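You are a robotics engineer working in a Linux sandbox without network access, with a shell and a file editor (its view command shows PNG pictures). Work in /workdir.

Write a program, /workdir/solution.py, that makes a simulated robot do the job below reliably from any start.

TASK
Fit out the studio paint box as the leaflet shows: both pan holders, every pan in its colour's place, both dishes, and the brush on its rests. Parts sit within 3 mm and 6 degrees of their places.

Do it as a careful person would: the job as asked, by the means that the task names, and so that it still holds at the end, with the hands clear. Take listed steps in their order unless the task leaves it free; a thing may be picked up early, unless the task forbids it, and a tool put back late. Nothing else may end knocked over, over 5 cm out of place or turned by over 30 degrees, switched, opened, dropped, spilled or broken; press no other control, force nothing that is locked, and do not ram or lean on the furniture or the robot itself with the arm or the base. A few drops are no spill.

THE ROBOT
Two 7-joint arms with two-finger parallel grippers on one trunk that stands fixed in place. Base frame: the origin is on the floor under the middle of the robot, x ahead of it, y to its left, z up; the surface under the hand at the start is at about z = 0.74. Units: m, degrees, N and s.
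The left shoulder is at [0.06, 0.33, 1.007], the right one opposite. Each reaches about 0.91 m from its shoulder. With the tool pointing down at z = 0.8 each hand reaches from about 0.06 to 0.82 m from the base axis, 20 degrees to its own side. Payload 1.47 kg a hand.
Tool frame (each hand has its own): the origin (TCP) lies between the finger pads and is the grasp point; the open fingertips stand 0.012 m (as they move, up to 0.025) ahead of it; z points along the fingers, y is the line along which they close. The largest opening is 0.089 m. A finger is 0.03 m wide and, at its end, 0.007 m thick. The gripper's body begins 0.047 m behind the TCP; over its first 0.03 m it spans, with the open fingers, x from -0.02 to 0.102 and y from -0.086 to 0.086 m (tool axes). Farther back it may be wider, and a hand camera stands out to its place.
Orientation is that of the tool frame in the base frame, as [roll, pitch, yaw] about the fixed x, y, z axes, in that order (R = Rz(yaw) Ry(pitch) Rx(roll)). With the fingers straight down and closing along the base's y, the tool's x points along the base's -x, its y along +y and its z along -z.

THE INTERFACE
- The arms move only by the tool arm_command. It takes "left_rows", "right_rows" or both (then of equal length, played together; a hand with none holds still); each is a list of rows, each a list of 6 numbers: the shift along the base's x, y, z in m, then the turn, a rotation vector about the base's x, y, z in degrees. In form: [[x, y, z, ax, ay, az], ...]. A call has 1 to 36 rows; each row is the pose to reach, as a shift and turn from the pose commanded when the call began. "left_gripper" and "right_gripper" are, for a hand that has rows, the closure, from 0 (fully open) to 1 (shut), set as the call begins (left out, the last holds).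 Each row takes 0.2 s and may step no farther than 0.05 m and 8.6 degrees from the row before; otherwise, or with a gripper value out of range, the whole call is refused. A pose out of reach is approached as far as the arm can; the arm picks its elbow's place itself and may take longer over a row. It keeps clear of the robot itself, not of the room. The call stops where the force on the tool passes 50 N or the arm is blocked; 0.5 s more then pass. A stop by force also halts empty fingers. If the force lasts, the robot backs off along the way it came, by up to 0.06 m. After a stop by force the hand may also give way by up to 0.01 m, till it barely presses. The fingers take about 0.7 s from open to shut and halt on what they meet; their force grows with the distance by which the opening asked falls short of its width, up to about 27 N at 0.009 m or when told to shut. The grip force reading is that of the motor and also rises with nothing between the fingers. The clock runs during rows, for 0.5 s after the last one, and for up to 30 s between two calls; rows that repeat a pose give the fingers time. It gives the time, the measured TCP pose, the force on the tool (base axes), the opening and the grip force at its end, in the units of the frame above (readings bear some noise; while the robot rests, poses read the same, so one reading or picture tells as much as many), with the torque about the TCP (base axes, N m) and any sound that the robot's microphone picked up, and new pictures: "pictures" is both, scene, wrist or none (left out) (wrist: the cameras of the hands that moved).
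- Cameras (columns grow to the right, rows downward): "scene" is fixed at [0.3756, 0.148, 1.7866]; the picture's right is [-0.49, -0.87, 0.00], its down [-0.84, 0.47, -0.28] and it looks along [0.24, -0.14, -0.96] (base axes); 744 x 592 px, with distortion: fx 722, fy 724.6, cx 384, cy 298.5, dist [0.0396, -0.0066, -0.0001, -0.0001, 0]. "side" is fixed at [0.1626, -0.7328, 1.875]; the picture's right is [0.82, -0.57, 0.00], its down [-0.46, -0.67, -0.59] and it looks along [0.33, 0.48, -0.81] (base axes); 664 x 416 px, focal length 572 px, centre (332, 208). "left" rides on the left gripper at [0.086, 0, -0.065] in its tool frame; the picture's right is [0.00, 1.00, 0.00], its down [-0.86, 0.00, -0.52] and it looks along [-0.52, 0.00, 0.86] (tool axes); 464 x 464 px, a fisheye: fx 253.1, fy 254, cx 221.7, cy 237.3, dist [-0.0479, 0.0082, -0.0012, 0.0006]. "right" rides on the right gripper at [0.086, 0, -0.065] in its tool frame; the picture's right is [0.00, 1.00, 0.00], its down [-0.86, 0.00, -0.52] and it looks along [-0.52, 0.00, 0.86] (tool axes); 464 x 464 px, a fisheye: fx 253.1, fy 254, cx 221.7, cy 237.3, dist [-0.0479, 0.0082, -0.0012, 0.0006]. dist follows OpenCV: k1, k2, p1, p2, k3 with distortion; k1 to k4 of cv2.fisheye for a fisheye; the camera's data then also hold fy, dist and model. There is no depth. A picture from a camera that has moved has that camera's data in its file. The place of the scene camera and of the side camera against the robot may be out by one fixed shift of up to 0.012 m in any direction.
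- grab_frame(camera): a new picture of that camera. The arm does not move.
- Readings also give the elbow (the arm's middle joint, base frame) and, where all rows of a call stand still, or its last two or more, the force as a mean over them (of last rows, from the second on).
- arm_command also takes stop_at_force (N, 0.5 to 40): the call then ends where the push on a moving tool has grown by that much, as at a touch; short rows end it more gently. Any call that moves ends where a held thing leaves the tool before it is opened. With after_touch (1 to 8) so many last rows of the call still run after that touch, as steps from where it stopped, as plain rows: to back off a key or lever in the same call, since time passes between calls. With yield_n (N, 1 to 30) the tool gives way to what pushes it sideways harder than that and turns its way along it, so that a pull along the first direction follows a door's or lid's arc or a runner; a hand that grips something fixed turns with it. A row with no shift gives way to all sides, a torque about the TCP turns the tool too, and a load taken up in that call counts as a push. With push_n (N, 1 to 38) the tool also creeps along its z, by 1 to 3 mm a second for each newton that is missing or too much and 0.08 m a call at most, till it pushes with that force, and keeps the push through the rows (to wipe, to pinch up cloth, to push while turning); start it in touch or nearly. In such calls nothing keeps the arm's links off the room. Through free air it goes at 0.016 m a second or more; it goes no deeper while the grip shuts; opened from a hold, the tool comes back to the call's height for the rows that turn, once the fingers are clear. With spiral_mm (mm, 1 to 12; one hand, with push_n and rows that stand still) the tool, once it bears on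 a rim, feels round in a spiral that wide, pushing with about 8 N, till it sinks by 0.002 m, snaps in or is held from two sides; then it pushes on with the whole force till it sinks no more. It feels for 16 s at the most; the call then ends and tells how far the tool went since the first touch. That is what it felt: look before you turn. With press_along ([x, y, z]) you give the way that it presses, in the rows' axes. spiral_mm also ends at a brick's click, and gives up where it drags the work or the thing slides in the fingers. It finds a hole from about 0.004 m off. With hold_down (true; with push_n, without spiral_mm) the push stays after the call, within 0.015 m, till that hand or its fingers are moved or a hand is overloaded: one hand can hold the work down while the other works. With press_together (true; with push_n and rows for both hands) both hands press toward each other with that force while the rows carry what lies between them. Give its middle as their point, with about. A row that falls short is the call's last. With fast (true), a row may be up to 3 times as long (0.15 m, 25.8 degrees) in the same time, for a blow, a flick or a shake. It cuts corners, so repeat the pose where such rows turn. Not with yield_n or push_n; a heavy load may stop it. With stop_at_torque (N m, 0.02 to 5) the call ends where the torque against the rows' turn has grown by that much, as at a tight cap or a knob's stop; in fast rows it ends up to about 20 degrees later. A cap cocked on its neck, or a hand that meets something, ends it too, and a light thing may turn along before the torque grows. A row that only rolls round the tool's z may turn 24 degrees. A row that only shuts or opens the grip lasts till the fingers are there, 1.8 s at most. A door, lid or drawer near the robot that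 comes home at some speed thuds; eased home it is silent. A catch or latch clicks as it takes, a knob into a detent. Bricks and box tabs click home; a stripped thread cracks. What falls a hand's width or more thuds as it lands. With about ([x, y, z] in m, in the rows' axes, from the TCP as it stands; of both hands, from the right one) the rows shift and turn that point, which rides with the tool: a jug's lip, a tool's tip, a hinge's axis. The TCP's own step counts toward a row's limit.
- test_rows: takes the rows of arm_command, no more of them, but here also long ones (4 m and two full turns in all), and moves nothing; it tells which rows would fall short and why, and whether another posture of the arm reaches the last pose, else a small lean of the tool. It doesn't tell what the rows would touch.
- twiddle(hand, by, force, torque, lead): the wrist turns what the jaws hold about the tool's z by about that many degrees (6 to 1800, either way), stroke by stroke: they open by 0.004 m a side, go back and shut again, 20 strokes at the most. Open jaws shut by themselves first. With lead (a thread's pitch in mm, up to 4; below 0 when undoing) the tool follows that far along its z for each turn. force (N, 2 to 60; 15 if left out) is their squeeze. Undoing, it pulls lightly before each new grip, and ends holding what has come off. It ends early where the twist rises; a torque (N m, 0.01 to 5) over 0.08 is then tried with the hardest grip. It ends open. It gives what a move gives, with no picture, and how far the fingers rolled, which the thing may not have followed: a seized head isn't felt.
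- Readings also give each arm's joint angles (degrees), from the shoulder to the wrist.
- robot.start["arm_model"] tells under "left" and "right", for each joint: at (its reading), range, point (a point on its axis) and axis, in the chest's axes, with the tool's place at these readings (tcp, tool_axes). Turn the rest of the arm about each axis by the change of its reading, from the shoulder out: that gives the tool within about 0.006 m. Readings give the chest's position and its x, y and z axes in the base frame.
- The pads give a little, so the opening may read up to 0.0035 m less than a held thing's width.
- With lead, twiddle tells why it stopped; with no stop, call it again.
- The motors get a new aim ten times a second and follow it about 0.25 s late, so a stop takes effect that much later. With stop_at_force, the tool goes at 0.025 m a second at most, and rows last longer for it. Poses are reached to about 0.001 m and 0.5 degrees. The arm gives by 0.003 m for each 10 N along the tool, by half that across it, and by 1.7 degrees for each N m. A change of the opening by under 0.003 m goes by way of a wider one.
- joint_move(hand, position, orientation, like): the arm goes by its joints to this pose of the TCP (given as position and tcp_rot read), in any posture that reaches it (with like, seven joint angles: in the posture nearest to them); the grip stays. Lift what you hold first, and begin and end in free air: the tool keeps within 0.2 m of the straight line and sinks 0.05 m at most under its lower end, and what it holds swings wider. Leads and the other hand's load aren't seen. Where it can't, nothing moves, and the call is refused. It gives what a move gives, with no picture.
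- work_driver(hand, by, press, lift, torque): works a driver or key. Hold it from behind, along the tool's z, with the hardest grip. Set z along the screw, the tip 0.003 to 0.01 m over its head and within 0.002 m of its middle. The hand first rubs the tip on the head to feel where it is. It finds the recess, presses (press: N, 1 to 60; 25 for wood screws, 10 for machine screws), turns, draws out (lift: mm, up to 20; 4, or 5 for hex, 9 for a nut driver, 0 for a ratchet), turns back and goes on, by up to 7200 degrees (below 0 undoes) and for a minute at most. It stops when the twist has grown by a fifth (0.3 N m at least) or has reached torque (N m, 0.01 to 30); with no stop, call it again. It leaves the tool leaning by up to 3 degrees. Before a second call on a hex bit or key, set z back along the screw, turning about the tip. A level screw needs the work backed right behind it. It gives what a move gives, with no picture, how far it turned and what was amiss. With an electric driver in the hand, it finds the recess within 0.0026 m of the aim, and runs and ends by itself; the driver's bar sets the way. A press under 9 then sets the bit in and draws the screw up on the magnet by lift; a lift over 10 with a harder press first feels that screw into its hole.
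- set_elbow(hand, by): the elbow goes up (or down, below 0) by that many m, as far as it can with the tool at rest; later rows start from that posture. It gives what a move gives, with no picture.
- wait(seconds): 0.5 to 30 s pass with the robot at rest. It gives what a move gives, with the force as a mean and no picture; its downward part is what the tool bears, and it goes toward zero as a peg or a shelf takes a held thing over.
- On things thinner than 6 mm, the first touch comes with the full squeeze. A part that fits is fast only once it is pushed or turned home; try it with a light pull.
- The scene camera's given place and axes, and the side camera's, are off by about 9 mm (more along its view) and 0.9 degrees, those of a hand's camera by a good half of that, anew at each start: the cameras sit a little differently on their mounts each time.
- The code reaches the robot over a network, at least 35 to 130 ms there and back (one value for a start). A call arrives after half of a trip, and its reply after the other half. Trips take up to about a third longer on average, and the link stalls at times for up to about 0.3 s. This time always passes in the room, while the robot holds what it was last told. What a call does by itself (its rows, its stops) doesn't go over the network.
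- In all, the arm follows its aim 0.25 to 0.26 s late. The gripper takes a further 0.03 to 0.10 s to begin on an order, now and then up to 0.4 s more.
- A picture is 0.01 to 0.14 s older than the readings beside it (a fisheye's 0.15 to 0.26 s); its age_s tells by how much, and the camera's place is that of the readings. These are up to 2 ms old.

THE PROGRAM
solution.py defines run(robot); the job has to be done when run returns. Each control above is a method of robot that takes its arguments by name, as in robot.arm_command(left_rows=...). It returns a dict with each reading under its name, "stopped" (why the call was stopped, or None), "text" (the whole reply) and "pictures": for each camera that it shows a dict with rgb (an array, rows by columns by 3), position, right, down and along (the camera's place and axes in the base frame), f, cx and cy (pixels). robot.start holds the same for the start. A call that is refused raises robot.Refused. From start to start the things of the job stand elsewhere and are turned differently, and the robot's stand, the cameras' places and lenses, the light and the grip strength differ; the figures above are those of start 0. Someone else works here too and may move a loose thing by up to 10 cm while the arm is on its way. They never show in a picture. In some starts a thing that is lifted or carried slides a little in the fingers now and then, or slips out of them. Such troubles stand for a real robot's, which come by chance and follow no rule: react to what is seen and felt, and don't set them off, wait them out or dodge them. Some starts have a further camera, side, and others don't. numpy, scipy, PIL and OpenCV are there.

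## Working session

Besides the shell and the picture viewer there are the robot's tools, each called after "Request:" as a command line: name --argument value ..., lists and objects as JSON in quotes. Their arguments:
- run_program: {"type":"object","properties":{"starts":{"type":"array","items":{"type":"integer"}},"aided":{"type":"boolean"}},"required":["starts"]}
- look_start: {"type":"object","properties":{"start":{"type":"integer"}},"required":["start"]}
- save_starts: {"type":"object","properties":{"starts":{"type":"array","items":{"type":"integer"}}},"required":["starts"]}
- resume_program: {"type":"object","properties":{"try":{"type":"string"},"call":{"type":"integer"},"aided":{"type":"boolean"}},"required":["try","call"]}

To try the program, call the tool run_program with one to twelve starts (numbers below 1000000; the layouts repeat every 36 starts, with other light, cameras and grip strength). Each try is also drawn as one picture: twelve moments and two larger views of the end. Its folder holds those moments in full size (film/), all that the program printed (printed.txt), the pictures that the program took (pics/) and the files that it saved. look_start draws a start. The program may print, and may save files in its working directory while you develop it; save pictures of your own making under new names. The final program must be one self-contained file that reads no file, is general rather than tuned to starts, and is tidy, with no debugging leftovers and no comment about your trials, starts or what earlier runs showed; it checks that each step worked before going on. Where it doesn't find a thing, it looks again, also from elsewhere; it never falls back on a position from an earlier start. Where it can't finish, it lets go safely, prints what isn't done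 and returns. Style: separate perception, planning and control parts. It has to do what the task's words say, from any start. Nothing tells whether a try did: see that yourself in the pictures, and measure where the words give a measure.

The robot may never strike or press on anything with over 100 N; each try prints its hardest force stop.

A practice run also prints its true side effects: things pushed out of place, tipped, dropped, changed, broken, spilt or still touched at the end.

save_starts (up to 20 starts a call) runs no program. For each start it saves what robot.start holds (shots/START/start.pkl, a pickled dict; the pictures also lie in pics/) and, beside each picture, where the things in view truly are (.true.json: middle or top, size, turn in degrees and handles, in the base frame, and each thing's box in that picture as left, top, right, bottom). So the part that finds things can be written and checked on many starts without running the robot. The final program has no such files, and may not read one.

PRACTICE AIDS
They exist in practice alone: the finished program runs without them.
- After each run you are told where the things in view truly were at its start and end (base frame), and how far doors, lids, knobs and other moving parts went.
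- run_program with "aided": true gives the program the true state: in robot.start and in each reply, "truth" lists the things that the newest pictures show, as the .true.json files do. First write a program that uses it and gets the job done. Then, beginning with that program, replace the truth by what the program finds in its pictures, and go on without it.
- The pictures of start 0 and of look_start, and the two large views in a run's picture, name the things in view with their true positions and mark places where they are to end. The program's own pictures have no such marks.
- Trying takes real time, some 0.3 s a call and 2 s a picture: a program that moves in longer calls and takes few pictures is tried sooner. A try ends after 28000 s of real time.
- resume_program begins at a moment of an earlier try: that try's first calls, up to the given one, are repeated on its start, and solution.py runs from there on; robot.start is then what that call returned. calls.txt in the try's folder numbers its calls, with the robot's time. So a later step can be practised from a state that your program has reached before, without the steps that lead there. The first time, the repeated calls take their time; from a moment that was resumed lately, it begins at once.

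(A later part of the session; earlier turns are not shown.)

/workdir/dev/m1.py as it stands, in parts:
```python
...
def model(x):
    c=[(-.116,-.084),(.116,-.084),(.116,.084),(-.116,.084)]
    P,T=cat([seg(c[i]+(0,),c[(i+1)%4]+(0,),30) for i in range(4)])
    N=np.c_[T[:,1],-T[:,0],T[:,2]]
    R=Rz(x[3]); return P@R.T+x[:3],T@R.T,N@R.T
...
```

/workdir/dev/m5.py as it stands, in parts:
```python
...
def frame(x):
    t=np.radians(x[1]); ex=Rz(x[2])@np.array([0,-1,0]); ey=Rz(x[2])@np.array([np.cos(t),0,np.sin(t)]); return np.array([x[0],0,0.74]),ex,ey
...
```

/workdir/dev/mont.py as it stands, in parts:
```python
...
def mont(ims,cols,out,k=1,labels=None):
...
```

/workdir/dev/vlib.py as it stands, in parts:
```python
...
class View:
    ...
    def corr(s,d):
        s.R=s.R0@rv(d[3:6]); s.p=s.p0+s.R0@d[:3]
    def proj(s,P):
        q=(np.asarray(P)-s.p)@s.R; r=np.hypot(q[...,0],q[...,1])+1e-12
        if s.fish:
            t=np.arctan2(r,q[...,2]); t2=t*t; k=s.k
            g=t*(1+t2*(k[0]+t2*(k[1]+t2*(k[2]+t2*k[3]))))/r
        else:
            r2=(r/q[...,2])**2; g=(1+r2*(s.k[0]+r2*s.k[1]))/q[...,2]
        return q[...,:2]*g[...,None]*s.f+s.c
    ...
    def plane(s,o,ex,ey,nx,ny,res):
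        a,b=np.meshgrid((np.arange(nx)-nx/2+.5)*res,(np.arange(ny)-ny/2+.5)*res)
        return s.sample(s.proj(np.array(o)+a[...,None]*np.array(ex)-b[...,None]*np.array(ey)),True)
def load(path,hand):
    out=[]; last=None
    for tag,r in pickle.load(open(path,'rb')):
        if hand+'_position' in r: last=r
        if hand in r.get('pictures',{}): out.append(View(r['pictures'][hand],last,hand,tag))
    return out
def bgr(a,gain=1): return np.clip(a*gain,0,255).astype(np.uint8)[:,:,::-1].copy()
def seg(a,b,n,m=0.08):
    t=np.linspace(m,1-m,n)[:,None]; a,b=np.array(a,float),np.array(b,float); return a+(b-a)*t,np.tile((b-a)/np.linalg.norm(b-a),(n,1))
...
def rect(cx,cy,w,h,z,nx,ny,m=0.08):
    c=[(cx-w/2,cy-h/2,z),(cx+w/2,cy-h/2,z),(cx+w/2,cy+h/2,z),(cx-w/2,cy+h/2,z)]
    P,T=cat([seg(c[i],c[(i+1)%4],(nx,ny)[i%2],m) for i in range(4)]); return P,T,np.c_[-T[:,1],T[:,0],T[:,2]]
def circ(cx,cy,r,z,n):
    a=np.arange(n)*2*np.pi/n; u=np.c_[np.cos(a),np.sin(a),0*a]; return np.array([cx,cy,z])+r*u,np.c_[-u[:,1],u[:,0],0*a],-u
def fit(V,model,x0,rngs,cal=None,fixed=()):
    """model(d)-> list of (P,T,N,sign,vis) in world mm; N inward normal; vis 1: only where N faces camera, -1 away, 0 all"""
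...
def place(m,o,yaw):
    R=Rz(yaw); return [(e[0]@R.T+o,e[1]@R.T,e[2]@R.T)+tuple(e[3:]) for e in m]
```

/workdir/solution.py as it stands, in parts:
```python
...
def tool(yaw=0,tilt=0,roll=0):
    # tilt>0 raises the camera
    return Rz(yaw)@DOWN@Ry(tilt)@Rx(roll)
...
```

View /workdir/v/a.png

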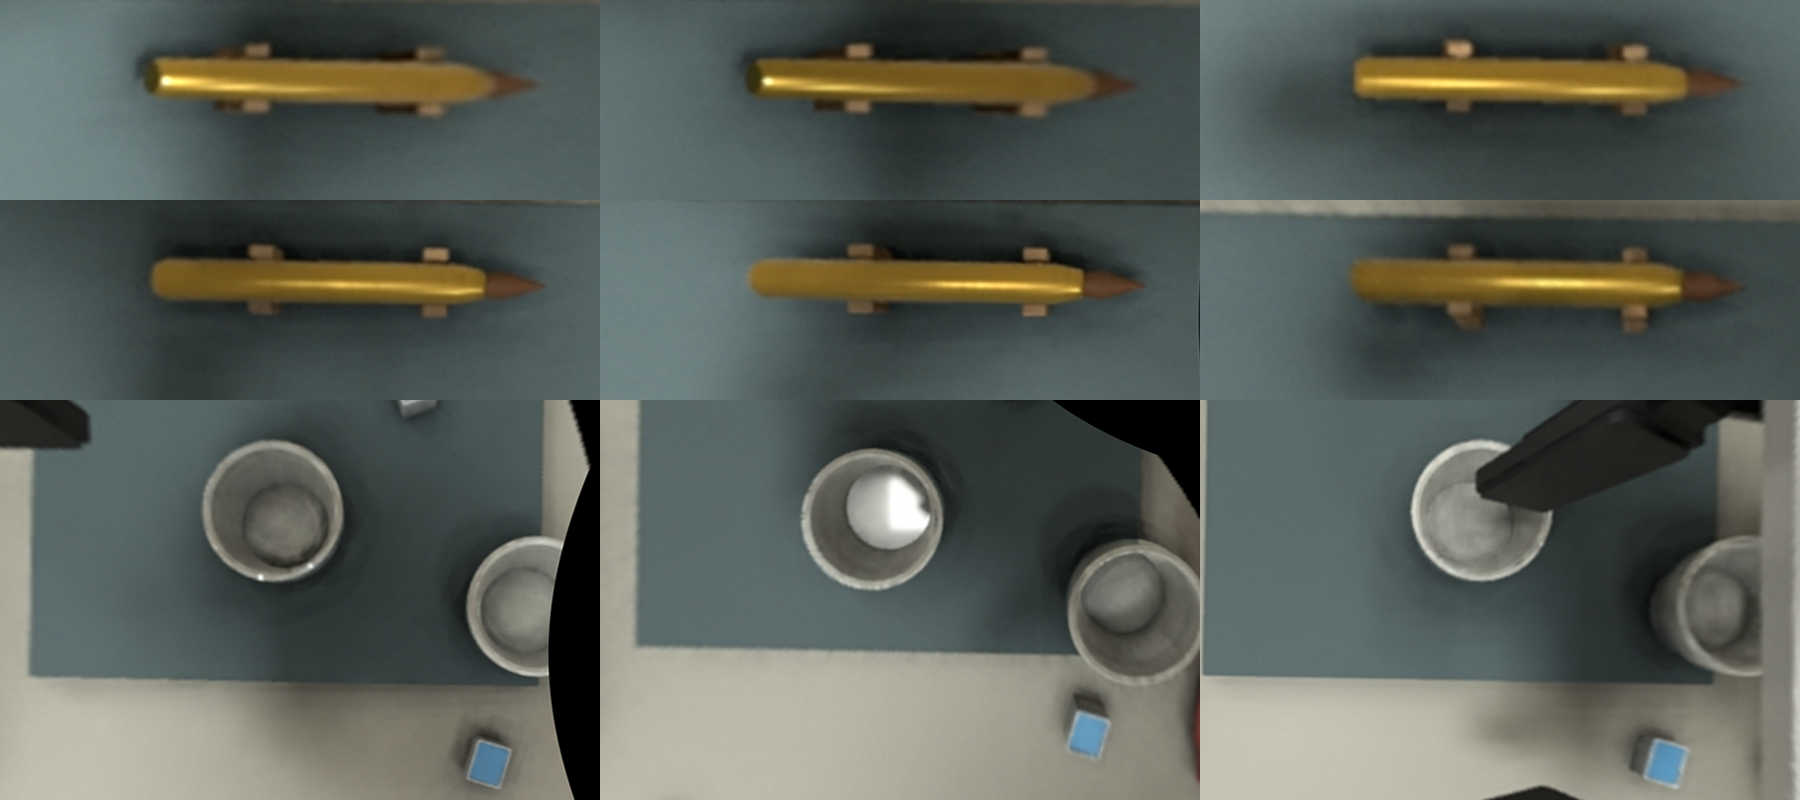

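```bash
cd /workdir; cat > dev/m7.py <<'E'
import sys; sys.path.insert(0,'/workdir/dev')
from vlib import *; from mont import mont
A=load('runs/006_start3/log.pkl','left'); B=load('runs/006_start3/log.pkl','right')
cl,cr=np.load('dev/cal6L.npy'),np.load('dev/cal6R.npy')
for v in A: v.corr(cl)
for v in B: v.corr(cr)
Br=[v for v in B if v.tag.startswith('brush')]; D=[v for v in B if v.tag.startswith('dish')]
def dish(d):
    P,T,N=circ(d['x'],d['y'],d['r'],d['z'],48); return [(P,T,-N,1,0)]
d=fit(D[:3]+Br[:1],dish,dict(x=607,y=-279,z=767,r=27),[6,3,2,1.5],cr)
def brush(d):
    m=[]
    for s in(-1,1):
        P,T=seg((-45,s*d['r'],0),(20,s*d['r'],0),30); m.append((P,T,T*0+[0,s,0],1,0))
    return place(m,[d['x'],d['y'],d['z']],d['a'])
b=fit([Br[i] for i in (0,1,2,4,5)],brush,dict(x=738,y=-282,z=764,r=5,a=-90),[3,2,1.5],cr,['y'])
def mat(d):
    P,T,N=rect(0,0,d['L'],d['W'],0,30,30); return place([(P,T,N,1,1)],[d['x'],d['y'],d['z']],d['a'])
m=fit(D+Br,mat,dict(x=655,y=-283,z=749,L=212,W=200,a=0),[10,5,3,2],cr)
fit([v for v in A if v.tag[:2] in('FH','HH') or v.tag[:3]=='box'],mat,dict(x=655,y=262,z=749,L=212,W=200,a=0),[10,5,3,2],cl)
ims=[]
def vert(v,c,res,n=(600,400),zc=None):
    u=np.array(c)-v.p; u[2]=0; u/=np.linalg.norm(u); ex=np.array([u[1],-u[0],0])
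    im=bgr(v.plane(c,ex,[0,0,1],n[0],n[1],res),1.5); return im
c=np.array([d['x'],d['y'],757])*1e-3
for v in sorted(B,key=lambda v:-np.linalg.norm((c-v.p)[:2])/(v.p[2]-c[2])):
    uv=v.proj(c)
    if 30<uv[0]<430 and 30<uv[1]<340 and len(ims)<3:
        k=8; x0,y0=int(uv[0])-37,int(uv[1])-25; im=cv2.resize(bgr(v.img,1.5)[y0:y0+50,x0:x0+75],None,fx=k,fy=k,interpolation=cv2.INTER_CUBIC)
        for r,z,col in((d['r'],d['z'],(0,0,255)),(22,749,(0,255,0)),(22,753,(255,0,0))):
            for p in (v.proj(circ(d['x'],d['y'],r,z,40)[0]*1e-3)-[x0,y0]+.5)*k: cv2.circle(im,(int(p[0]),int(p[1])),1,col,-1)
        ims.append(im); print(v.tag)
for v,s in(([v for v in A if v.tag=='HH fine'][-1],-1),([v for v in A if v.tag=='HH fine'][-1],1),([v for v in A if v.tag=='HH up'][-1],-1)):
    im=bgr(v.plane([0.5194,s*0.022-0.003,0.764],[-1,0,0],[0,0,1],600,400,0.00005),2.5)
    for k in range(-10,11,2): cv2.line(im,(300+k*20,380),(300+k*20,400),(0,255,0)); cv2.line(im,(0,200+k*20),(20,200+k*20),(0,255,0))
    ims.append(im)
mont(ims,3,'v/a.png')
E
python3 dev/m7.py
```

```text
{'x': 603.88, 'y': -281.01, 'z': 769.61, 'r': 27.07}
[(48, 0.49), (48, 0.18), (48, 0.32), (19, 0.67)]
{'x': 736.87, 'y': -282.0, 'z': 807.53, 'r': 2.53, 'a': -91.02}
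[(6, 0.75), (8, 0.2), (3, 1.1), (18, 0.31), (9, 0.13)]
{'x': 651.25, 'y': -280.09, 'z': 748.7, 'L': 229.9, 'W': 229.8, 'a': -1.08}
[(17, 0.25), (55, 0.16), (36, 0.1), (21, 1.84), (29, 0.4), (22, 0.29), (24, 0.12), (16, 0.19), (28, 0.21), (42, 0.22), (74, 0.32)]
{'x': 593.69, 'y': 246.52, 'z': 766.39, 'L': 312.17, 'W': 159.7, 'a': -0.02}
[(2, 3.17), (34, 0.35), (19, 0.15), (26, 0.69), (5, 0.29), (2, 2.5), (1, 0.22)]
box3
box0
teal half pan lift
```

View /workdir/v/a.png

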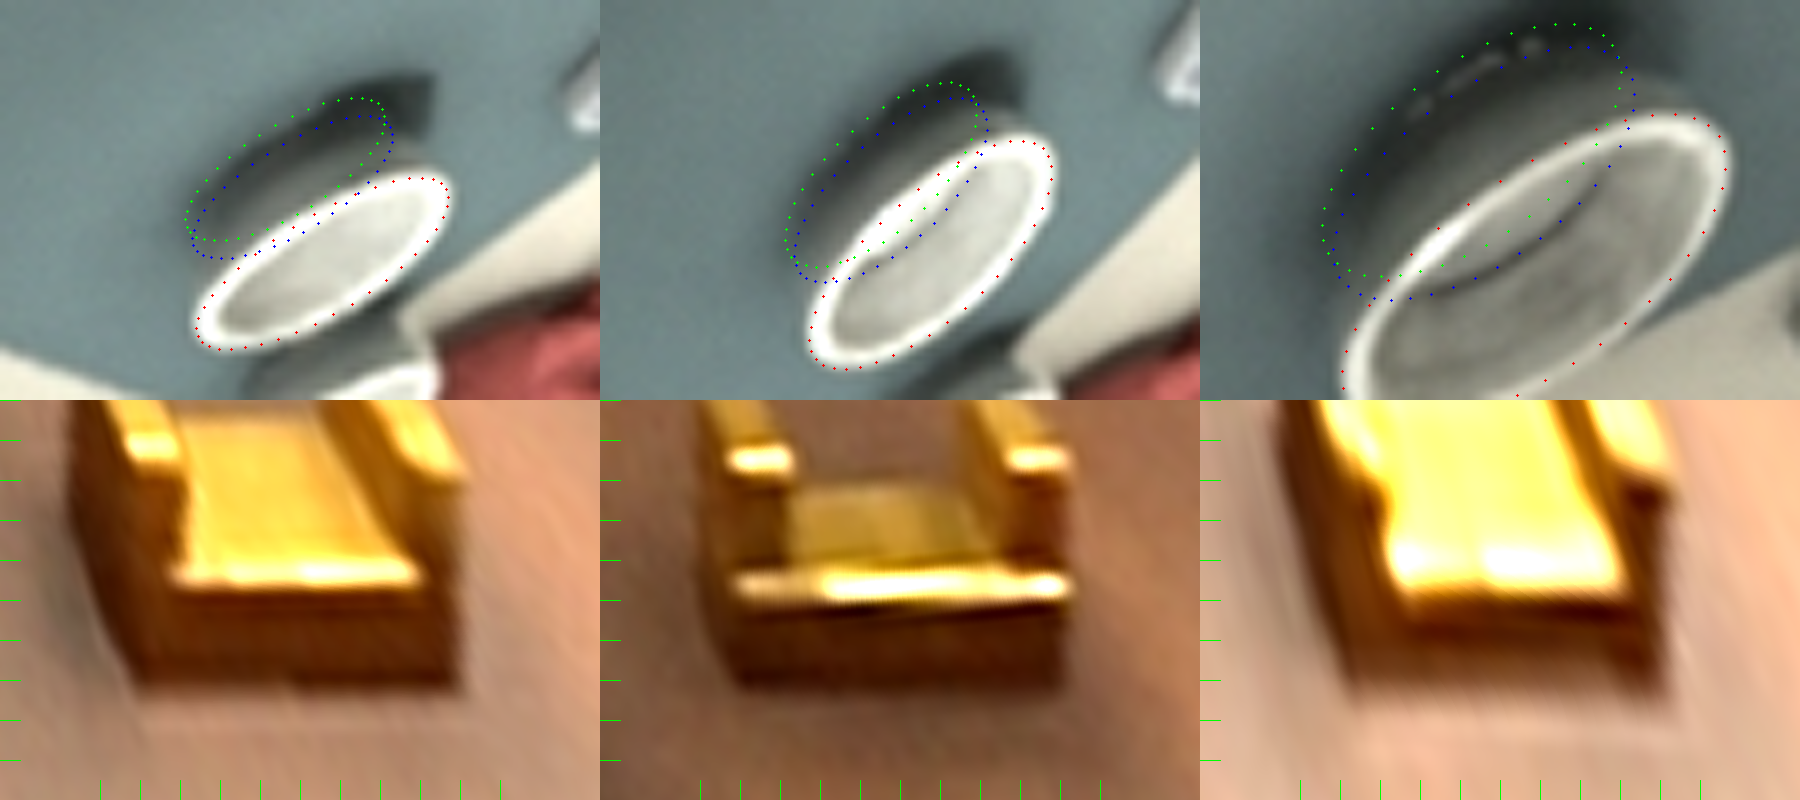

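```bash
cd /workdir
mkdir -p src; cat > src/00_head.py <<'E'
"""Fit out the studio paint box as its leaflet shows.

The file has five parts: the known shapes, perception (pictures to poses), planning (poses to
grasps and paths), control (paths to robot calls) and the job itself. Lengths are in metres and
angles in degrees; a pose is a 4 x 4 matrix, or a stack of them.
"""
import itertools
from dataclasses import dataclass, field

import cv2
import numpy as np
from scipy.optimize import linear_sum_assignment
from scipy.spatial.transform import Rotation

MM = 1e-3
UP = np.array([0.0, 0.0, 1.0])
SIDES = ("left", "right")


# ----------------------------------------------------------------------------------------------
# Geometry
# ----------------------------------------------------------------------------------------------

def unit(v):
    v = np.asarray(v, float)
    return v / (np.linalg.norm(v, axis=-1, keepdims=True) + 1e-12)


def dot(a, b):
    return np.sum(a * b, axis=-1)


def wrap(angle, period=360.0):
    return (angle + period / 2) % period - period / 2


def pose(position=(0, 0, 0), turn=(0, 0, 0)):
    """The pose with this position and this rotation vector; both may be stacked."""
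    position, turn = np.broadcast_arrays(np.asarray(position, float), np.asarray(turn, float))
    out = np.zeros(position.shape[:-1] + (4, 4))
    matrices = Rotation.from_rotvec(np.radians(turn).reshape(-1, 3)).as_matrix()
    out[..., :3, :3] = matrices.reshape(turn.shape + (3,))
    out[..., :3, 3] = position
    out[..., 3, 3] = 1
    return out


def spin(axis, angle):
    """A turn about the x, y or z axis (0, 1, 2)."""
    return pose(turn=np.multiply.outer(angle, np.eye(3)[axis]))


def level(x, y, z, yaw=0.0):
    return pose(np.stack(np.broadcast_arrays(x, y, z), -1), np.multiply.outer(yaw, UP))


def inverse(frame):
    return np.linalg.inv(frame)


def origin(frame):
    return frame[..., :3, 3]


def turn_of(frame):
    """The rotation vector of a pose."""
    vectors = Rotation.from_matrix(frame[..., :3, :3].reshape(-1, 3, 3)).as_rotvec()
    return np.degrees(vectors).reshape(frame.shape[:-2] + (3,))


def yaw_of(frame):
    return np.degrees(np.arctan2(frame[..., 1, 0], frame[..., 0, 0]))


def lean_of(frame):
    """How far a pose's z axis is from upright."""
    return np.degrees(np.arccos(np.clip(frame[..., 2, 2], -1, 1)))


def rotate(frame, vectors):
    return vectors @ np.swapaxes(frame[..., :3, :3], -1, -2)


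def transform(frame, points):
    return rotate(frame, points) + frame[..., None, :3, 3]


def nudge(frame, shift=(0, 0, 0), turn=(0, 0, 0)):
    """A pose shifted, and turned about its own origin, along the base's axes."""
    out = pose(turn=turn) @ frame
    position = origin(frame) + np.asarray(shift, float)
    out = np.broadcast_to(out, np.broadcast_shapes(out.shape, position.shape[:-1] + (4, 4))).copy()
    out[..., :3, 3] = position
    return out


def turn_between(a, b):
    """The shortest rotation vector that takes the unit vector a to b."""
    axis = np.cross(a, b)
    return unit(axis) * np.degrees(np.arctan2(np.linalg.norm(axis, axis=-1), dot(a, b)))[..., None]


def grid(*values):
    """One flat array per argument, together running through every combination."""
    return [g.ravel() for g in np.meshgrid(*values, indexing="ij")]


CORNERS = np.array(list(itertools.product((-1.0, 1.0), repeat=3)))


class Solids:
    """A set of oriented blocks, for tests of clearance and of sight."""

    def __init__(self, frames=(), halves=()):
        self.frames = np.asarray(frames, float).reshape(-1, 4, 4)
        self.halves = np.asarray(halves, float).reshape(-1, 3)

    @classmethod
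    def spanning(cls, *spans):
        """Blocks along the axes, each given as x0, x1, y0, y1, z0, z1 in mm."""
        spans = np.array(spans, float).reshape(-1, 3, 2) * MM
        return cls(pose(spans.mean(2)), np.ptp(spans, axis=2) / 2)

    @classmethod
    def join(cls, sets):
        sets = [cls()] + list(sets)
        return cls(np.concatenate([s.frames for s in sets]), np.concatenate([s.halves for s in sets]))

    def __len__(self):
        return len(self.halves)

    def at(self, frame):
        return Solids(frame @ self.frames, self.halves)

    def grown(self, margin):
        return Solids(self.frames, np.maximum(self.halves + margin, 1e-5))

    def corners(self):
        return transform(self.frames, CORNERS * self.halves[:, None])

    def _local(self, points):
        return (points[..., None, :, :] - origin(self.frames)[:, None]) @ self.frames[:, :3, :3]

    def distances(self, points):
        """From each block (rows) to each point (columns)."""
        outside = np.abs(self._local(np.reshape(points, (-1, 3)))) - self.halves[:, None]
        return np.linalg.norm(np.maximum(outside, 0), axis=-1)

    def near(self, points, radius):
        keep = self.distances(points).min(1, initial=np.inf) < radius
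        return Solids(self.frames[keep], self.halves[keep])

    def hide(self, eye, points):
        """Which points lie behind or inside a block, seen from the eye."""
        start = self._local(eye[None])
        span = self._local(points) - start + 1e-12
        a, b = (-self.halves[:, None] - start) / span, (self.halves[:, None] - start) / span
        enter, leave = np.minimum(a, b).max(-1), np.maximum(a, b).min(-1)
        return np.any((enter < leave) & (enter < 1) & (leave > 0), axis=0)

    def clearance(self, movers, frames, limit=20 * MM):
        """The least gap to the blocks `movers` at each of these poses (below 0: overlap)."""
        placed = (frames.reshape(-1, 1, 4, 4) @ movers.frames).reshape(-1, 4, 4)
        halves = np.tile(movers.halves, (len(placed) // len(movers), 1))
        close = self.distances(origin(placed)) < np.linalg.norm(halves, axis=1) + limit
        i, j = np.nonzero(close)
        gaps = np.full(len(placed), limit)
        np.minimum.at(gaps, j, block_gaps(self.frames[i], self.halves[i], placed[j], halves[j]))
        return gaps.reshape(frames.shape[:-2] + (len(movers),)).min(-1)


def block_gaps(frames_a, halves_a, frames_b, halves_b):
    """The widest gap along any separating axis, for pairs of blocks."""
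    to_a = np.swapaxes(frames_a[:, :3, :3], 1, 2)
    turn = to_a @ frames_b[:, :3, :3]
    shift = (to_a @ (origin(frames_b) - origin(frames_a))[..., None])[..., 0]
    own, other = np.broadcast_to(np.eye(3), turn.shape), np.swapaxes(turn, 1, 2)
    crossed = np.cross(own[:, :, None], other[:, None]).reshape(-1, 9, 3)
    axes = np.concatenate([own, other, crossed], 1)
    length = np.linalg.norm(axes, axis=2)
    gaps = (np.abs(dot(axes, shift[:, None])) - dot(np.abs(axes), halves_a[:, None])
            - dot(np.abs(axes @ turn), halves_b[:, None]))
    return np.where(length > 0.05, gaps / np.maximum(length, 0.05), -np.inf).max(1, initial=-np.inf)


E
cat > src/30_reach.py <<'E'
# ----------------------------------------------------------------------------------------------
# Planning: what the arms can reach
# ----------------------------------------------------------------------------------------------

def tool_pose(position, yaw, tilt=0.0):
    """Fingers down; yaw 0 has the camera on the robot's side, and a tilt over 0 raises it."""
    return pose(position) @ spin(2, yaw) @ spin(1, 180.0 + np.asarray(tilt))


class Reach:
    """One arm with its elbow up: which tool poses suit it, and how it turns between them."""

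    STRETCH_MARGIN = 10 * MM
    NEAREST_WRIST = 0.2
    LEAST_BEND = 14.0
    MOST_TWIST = 138.0

    def __init__(self, model, chest):
        points, axes = np.array(model["point"]) + chest, np.array(model["axis"])
        along = np.array(model["tool_axes"])[2]
        self.shoulder = points[1]
        self.upper = np.linalg.norm(points[3] - points[1])
        self.fore = np.linalg.norm(points[5] - points[3])
        self.skew = np.arccos(abs(unit(points[5] - points[3]) @ axes[4]))
        to_tool = model["tcp"] + chest - points[5]
        self.length = to_tool @ along
        self.offset = np.linalg.norm(to_tool - self.length * along)
        self.signs = np.sign(axes[0][2]), -np.sign(axes[6] @ along)

    def bearing(self, position):
        d = position - self.shoulder
        return np.degrees(np.arctan2(d[..., 1], d[..., 0]))

    def posture(self, tools):
        """The wrist's place and distance from the shoulder, its bend, and the last joint's twist."""
        along = tools[..., :3, 2]
        back = origin(tools) - self.length * along
        forearm = unit((origin(tools) - self.shoulder) * [1, 1, 0]) + UP * 0.5
        for _ in range(5):
            outward = unit(forearm - along * dot(forearm, along)[..., None])
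            wrist = back - self.offset * outward
            d = wrist - self.shoulder
            span = np.linalg.norm(d, axis=-1)
            cosine = (span ** 2 + self.fore ** 2 - self.upper ** 2) / (2 * span * self.fore)
            slope = np.arcsin(d[..., 2] / span) - np.arccos(np.clip(cosine, -1, 1)) - self.skew
            forearm = unit(d * [1, 1, 0]) * np.cos(slope)[..., None] + UP * np.sin(slope)[..., None]
        bend = np.degrees(np.arccos(np.clip(dot(forearm, along), -1, 1)))
        upward = unit(d * [1, 1, 0]) * -np.sin(slope)[..., None] + UP * np.cos(slope)[..., None]
        bend = np.where(dot(along, upward) < 0, bend, -bend)
        x = tools[..., :3, 0]
        twist = np.degrees(np.arctan2(dot(np.cross(x, outward), along), dot(x, outward)))
        return wrist, span, bend, twist

    def strain(self, tools):
        """0 for an easy pose, about 1 near a limit, and infinite beyond it."""
        wrist, span, bend, twist = self.posture(tools)
        slack = np.stack([(self.upper + self.fore - self.STRETCH_MARGIN - span) / 0.015,
                          (span - self.NEAREST_WRIST) / 0.04,
                          (bend - self.LEAST_BEND) / 12,
                          (self.MOST_TWIST - np.abs(twist)) / 30,
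                          (wrist[..., 2] - origin(tools)[..., 2] - 0.07) / 0.04])
        return np.where(slack.min(0) < 0, np.inf, np.sum(np.maximum(1 - slack, 0) ** 2, 0))

    def _coordinates(self, tool):
        tilt = turn_between(-UP, tool[:3, 2])
        yaw = yaw_of(pose(turn=-tilt) @ tool)
        return np.r_[origin(tool), tilt, wrap(yaw - self.bearing(origin(tool)))]

    def between(self, start, goal):
        """Closely spaced poses on a straight line, turning the way that the last joint allows."""
        a, b = self._coordinates(start), self._coordinates(goal)
        count = 2 + int(max(np.linalg.norm(b[:3] - a[:3]) / 0.008, np.abs(b[3:] - a[3:]).max() / 3))
        c = np.linspace(a, b, count)
        yaw = c[:, 6] + self.bearing(c[:, :3]) + 180
        return nudge(tool_pose(c[:, :3], yaw), turn=c[:, 3:6])

    def joints_like(self, tool):
        """Rough joint angles of the elbow-up posture at a pose."""
        _, _, bend, twist = self.posture(tool)
        return [float(v) for v in (self.signs[0] * self.bearing(origin(tool)), 0, 0, 110, 0, bend,
                                   self.signs[1] * twist)]


E
cat > dev/t_reach.py <<'E'
import pickle
exec(open('src/00_head.py').read()); exec(open('src/30_reach.py').read())
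log=pickle.load(open('runs/006_start3/log.pkl','rb')); st=log[0][1]
for h in SIDES:
    r=Reach(st['arm_model'][h],np.array(st['chest position'])); print(vars(r)); last=None;n=0
    for tag,rep in log[10:]:
        if h+'_position' not in rep or not(tag.startswith(('box','brush','dish')) or 'hover' in tag): continue
        T=np.eye(4); T[:3,:3]=Rotation.from_euler('xyz',rep[h+'_tcp_rot'],degrees=True).as_matrix(); T[:3,3]=rep[h+'_position']
        if last is not None and np.allclose(T,last,atol=3e-3): continue
        last=T; w,s,b,t=r.posture(T); q=rep[h+'_joint angles']
        print(tag,round(s,3),round(float(b)),round(float(t*r.signs[1])),'| q3',q[2],'q4',q[3],'q6',q[5],'q7',q[6],round(float(r.strain(T)),2))
a=tool_pose([.5,.1,.9],60,10); b=tool_pose([.6,.3,.8],290,-10); p=r.between(a,b); print(len(p),abs(p[0]-a).max(),abs(p[-1]-b).max(),np.round(a[:3,:3],2))
E
python3 dev/t_reach.py | cut -c1-220
python3 - <<'E'
import json,glob,numpy as np
P=[]
for s in range(36):
    d={}
    for f in glob.glob(f'/workdir/shots/{s}/pics/*.true.json'):
        for t in json.load(open(f))['things']: d[t['name']]=t
    P+=[t['centre'] for n,t in d.items() if n.endswith('pan')]
P=np.array(P); print(P.min(0),P.max(0),np.sort(np.minimum(np.hypot(P[:,0]-.06,P[:,1]-.33),np.hypot(P[:,0]-.06,P[:,1]+.33)))[[0,1,2,-20,-10,-5,-3,-2,-1]])
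E
```

```text
{'shoulder': array([0.0598, 0.3298, 1.0069]), 'upper': np.float64(0.29767421789600784), 'fore': np.float64(0.3512043564650074), 'skew': np.float64(0.22274073476672598), 'length': np.float64(0.2468102799999999), 'offset':
box0 0.561 61 3 | q3 1.5 q4 83.7 q6 60.5 q7 3.5 0.0
box1 0.539 56 77 | q3 -12.7 q4 90.9 q6 56.2 q7 71.8 0.0
box2 0.572 68 120 | q3 -22.1 q4 80.2 q6 66.3 q7 111.7 0.17
box3 0.648 98 3 | q3 7.2 q4 30.5 q6 98.1 q7 4.4 inf
box4 0.539 56 -71 | q3 17.3 q4 90.8 q6 55.9 q7 -63.6 0.0
box5 0.562 65 -116 | q3 28.0 q4 84.0 q6 62.7 q7 -104.8 0.08
FH hover 0.55 56 -83 | q3 1.5 q4 87.1 q6 56.1 q7 -82.8 0.0
HH hover 0.614 67 -84 | q3 4.5 q4 61.1 q6 67.1 q7 -82.3 0.0
red full pan hover 0.291 34 19 | q3 -3.6 q4 150.5 q6 34.4 q7 19.2 0.0
pink full pan hover 0.218 35 -16 | q3 -9.0 q4 164.7 q6 34.8 q7 -12.1 0.3
box0 0.321 61 -30 | q3 -16.5 q4 144.1 q6 61.9 q7 -23.1 0.0
{'shoulder': array([ 0.0598, -0.3302,  1.0069]), 'upper': np.float64(0.2977028552096872), 'fore': np.float64(0.3510916974239066), 'skew': np.float64(0.22199326832046745), 'length': np.float64(0.2467125199999999), 'offset
box0 0.309 69 -35 | q3 -33.4 q4 145.6 q6 74.8 q7 -12.5 0.0
box0 0.56 60 3 | q3 -7.9 q4 83.7 q6 60.6 q7 -0.3 0.0
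box1 0.535 55 -70 | q3 7.4 q4 92.2 q6 54.7 q7 -67.6 0.0
box2 0.563 66 -116 | q3 16.4 q4 83.4 q6 63.8 q7 -110.1 0.08
box3 0.649 100 3 | q3 -14.5 q4 18.6 q6 103.9 q7 0.2 inf
box4 0.541 56 76 | q3 -31.3 q4 89.8 q6 57.8 q7 63.3 0.0
box5 0.572 69 120 | q3 -40.4 q4 79.9 q6 67.1 q7 103.4 0.17
teal half pan hover 0.622 68 35 | q3 -25.8 q4 55.5 q6 70.8 q7 25.8 0.0
brush0 0.608 65 -83 | q3 -7.3 q4 63.9 q6 65.5 q7 -85.8 0.0
brush1 0.602 62 -99 | q3 0.8 q4 66.9 q6 61.7 q7 -98.9 0.0
brush2 0.615 69 -77 | q3 -13.2 q4 60.7 q6 68.4 q7 -81.9 0.0
brush3 0.502 26 13 | q3 -27.3 q4 101.1 q6 28.4 q7 -6.9 0.0
brush4 0.62 70 106 | q3 -45.4 q4 56.6 q6 73.3 q7 89.1 0.0
brush5 0.607 64 91 | q3 -36.6 q4 62.4 q6 71.8 q7 78.5 0.0
brush6 0.61 67 137 | q3 -48.0 q4 61.1 q6 74.8 q7 119.6 0.95
dish0 0.428 43 100 | q3 -54.8 q4 119.5 q6 48.3 q7 78.9 0.0
dish1 0.488 61 37 | q3 -40.6 q4 104.4 q6 67.3 q7 23.2 0.0
dish2 0.314 8 -21 | q3 -24.4 q4 143.7 q6 9.7 q7 -43.3 inf
dish3 0.438 48 -67 | q3 -27.4 q4 118.6 q6 46.6 q7 -75.6 0.0
dish4 0.428 46 -120 | q3 -15.5 q4 120.1 q6 49.4 q7 -123.7 0.15
76 9.899303599070208e-13 9.897915820289427e-13 [[-0.49 -0.87 -0.09]
 [-0.85  0.5  -0.15]
 [ 0.17  0.   -0.98]]
[ 0.338 -0.519  0.745] [0.922 0.559 0.754] [0.28679086 0.28868841 0.29769951 0.7762841  0.79483332 0.81146288
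 0.81333695 0.8183019  0.86801382]
```

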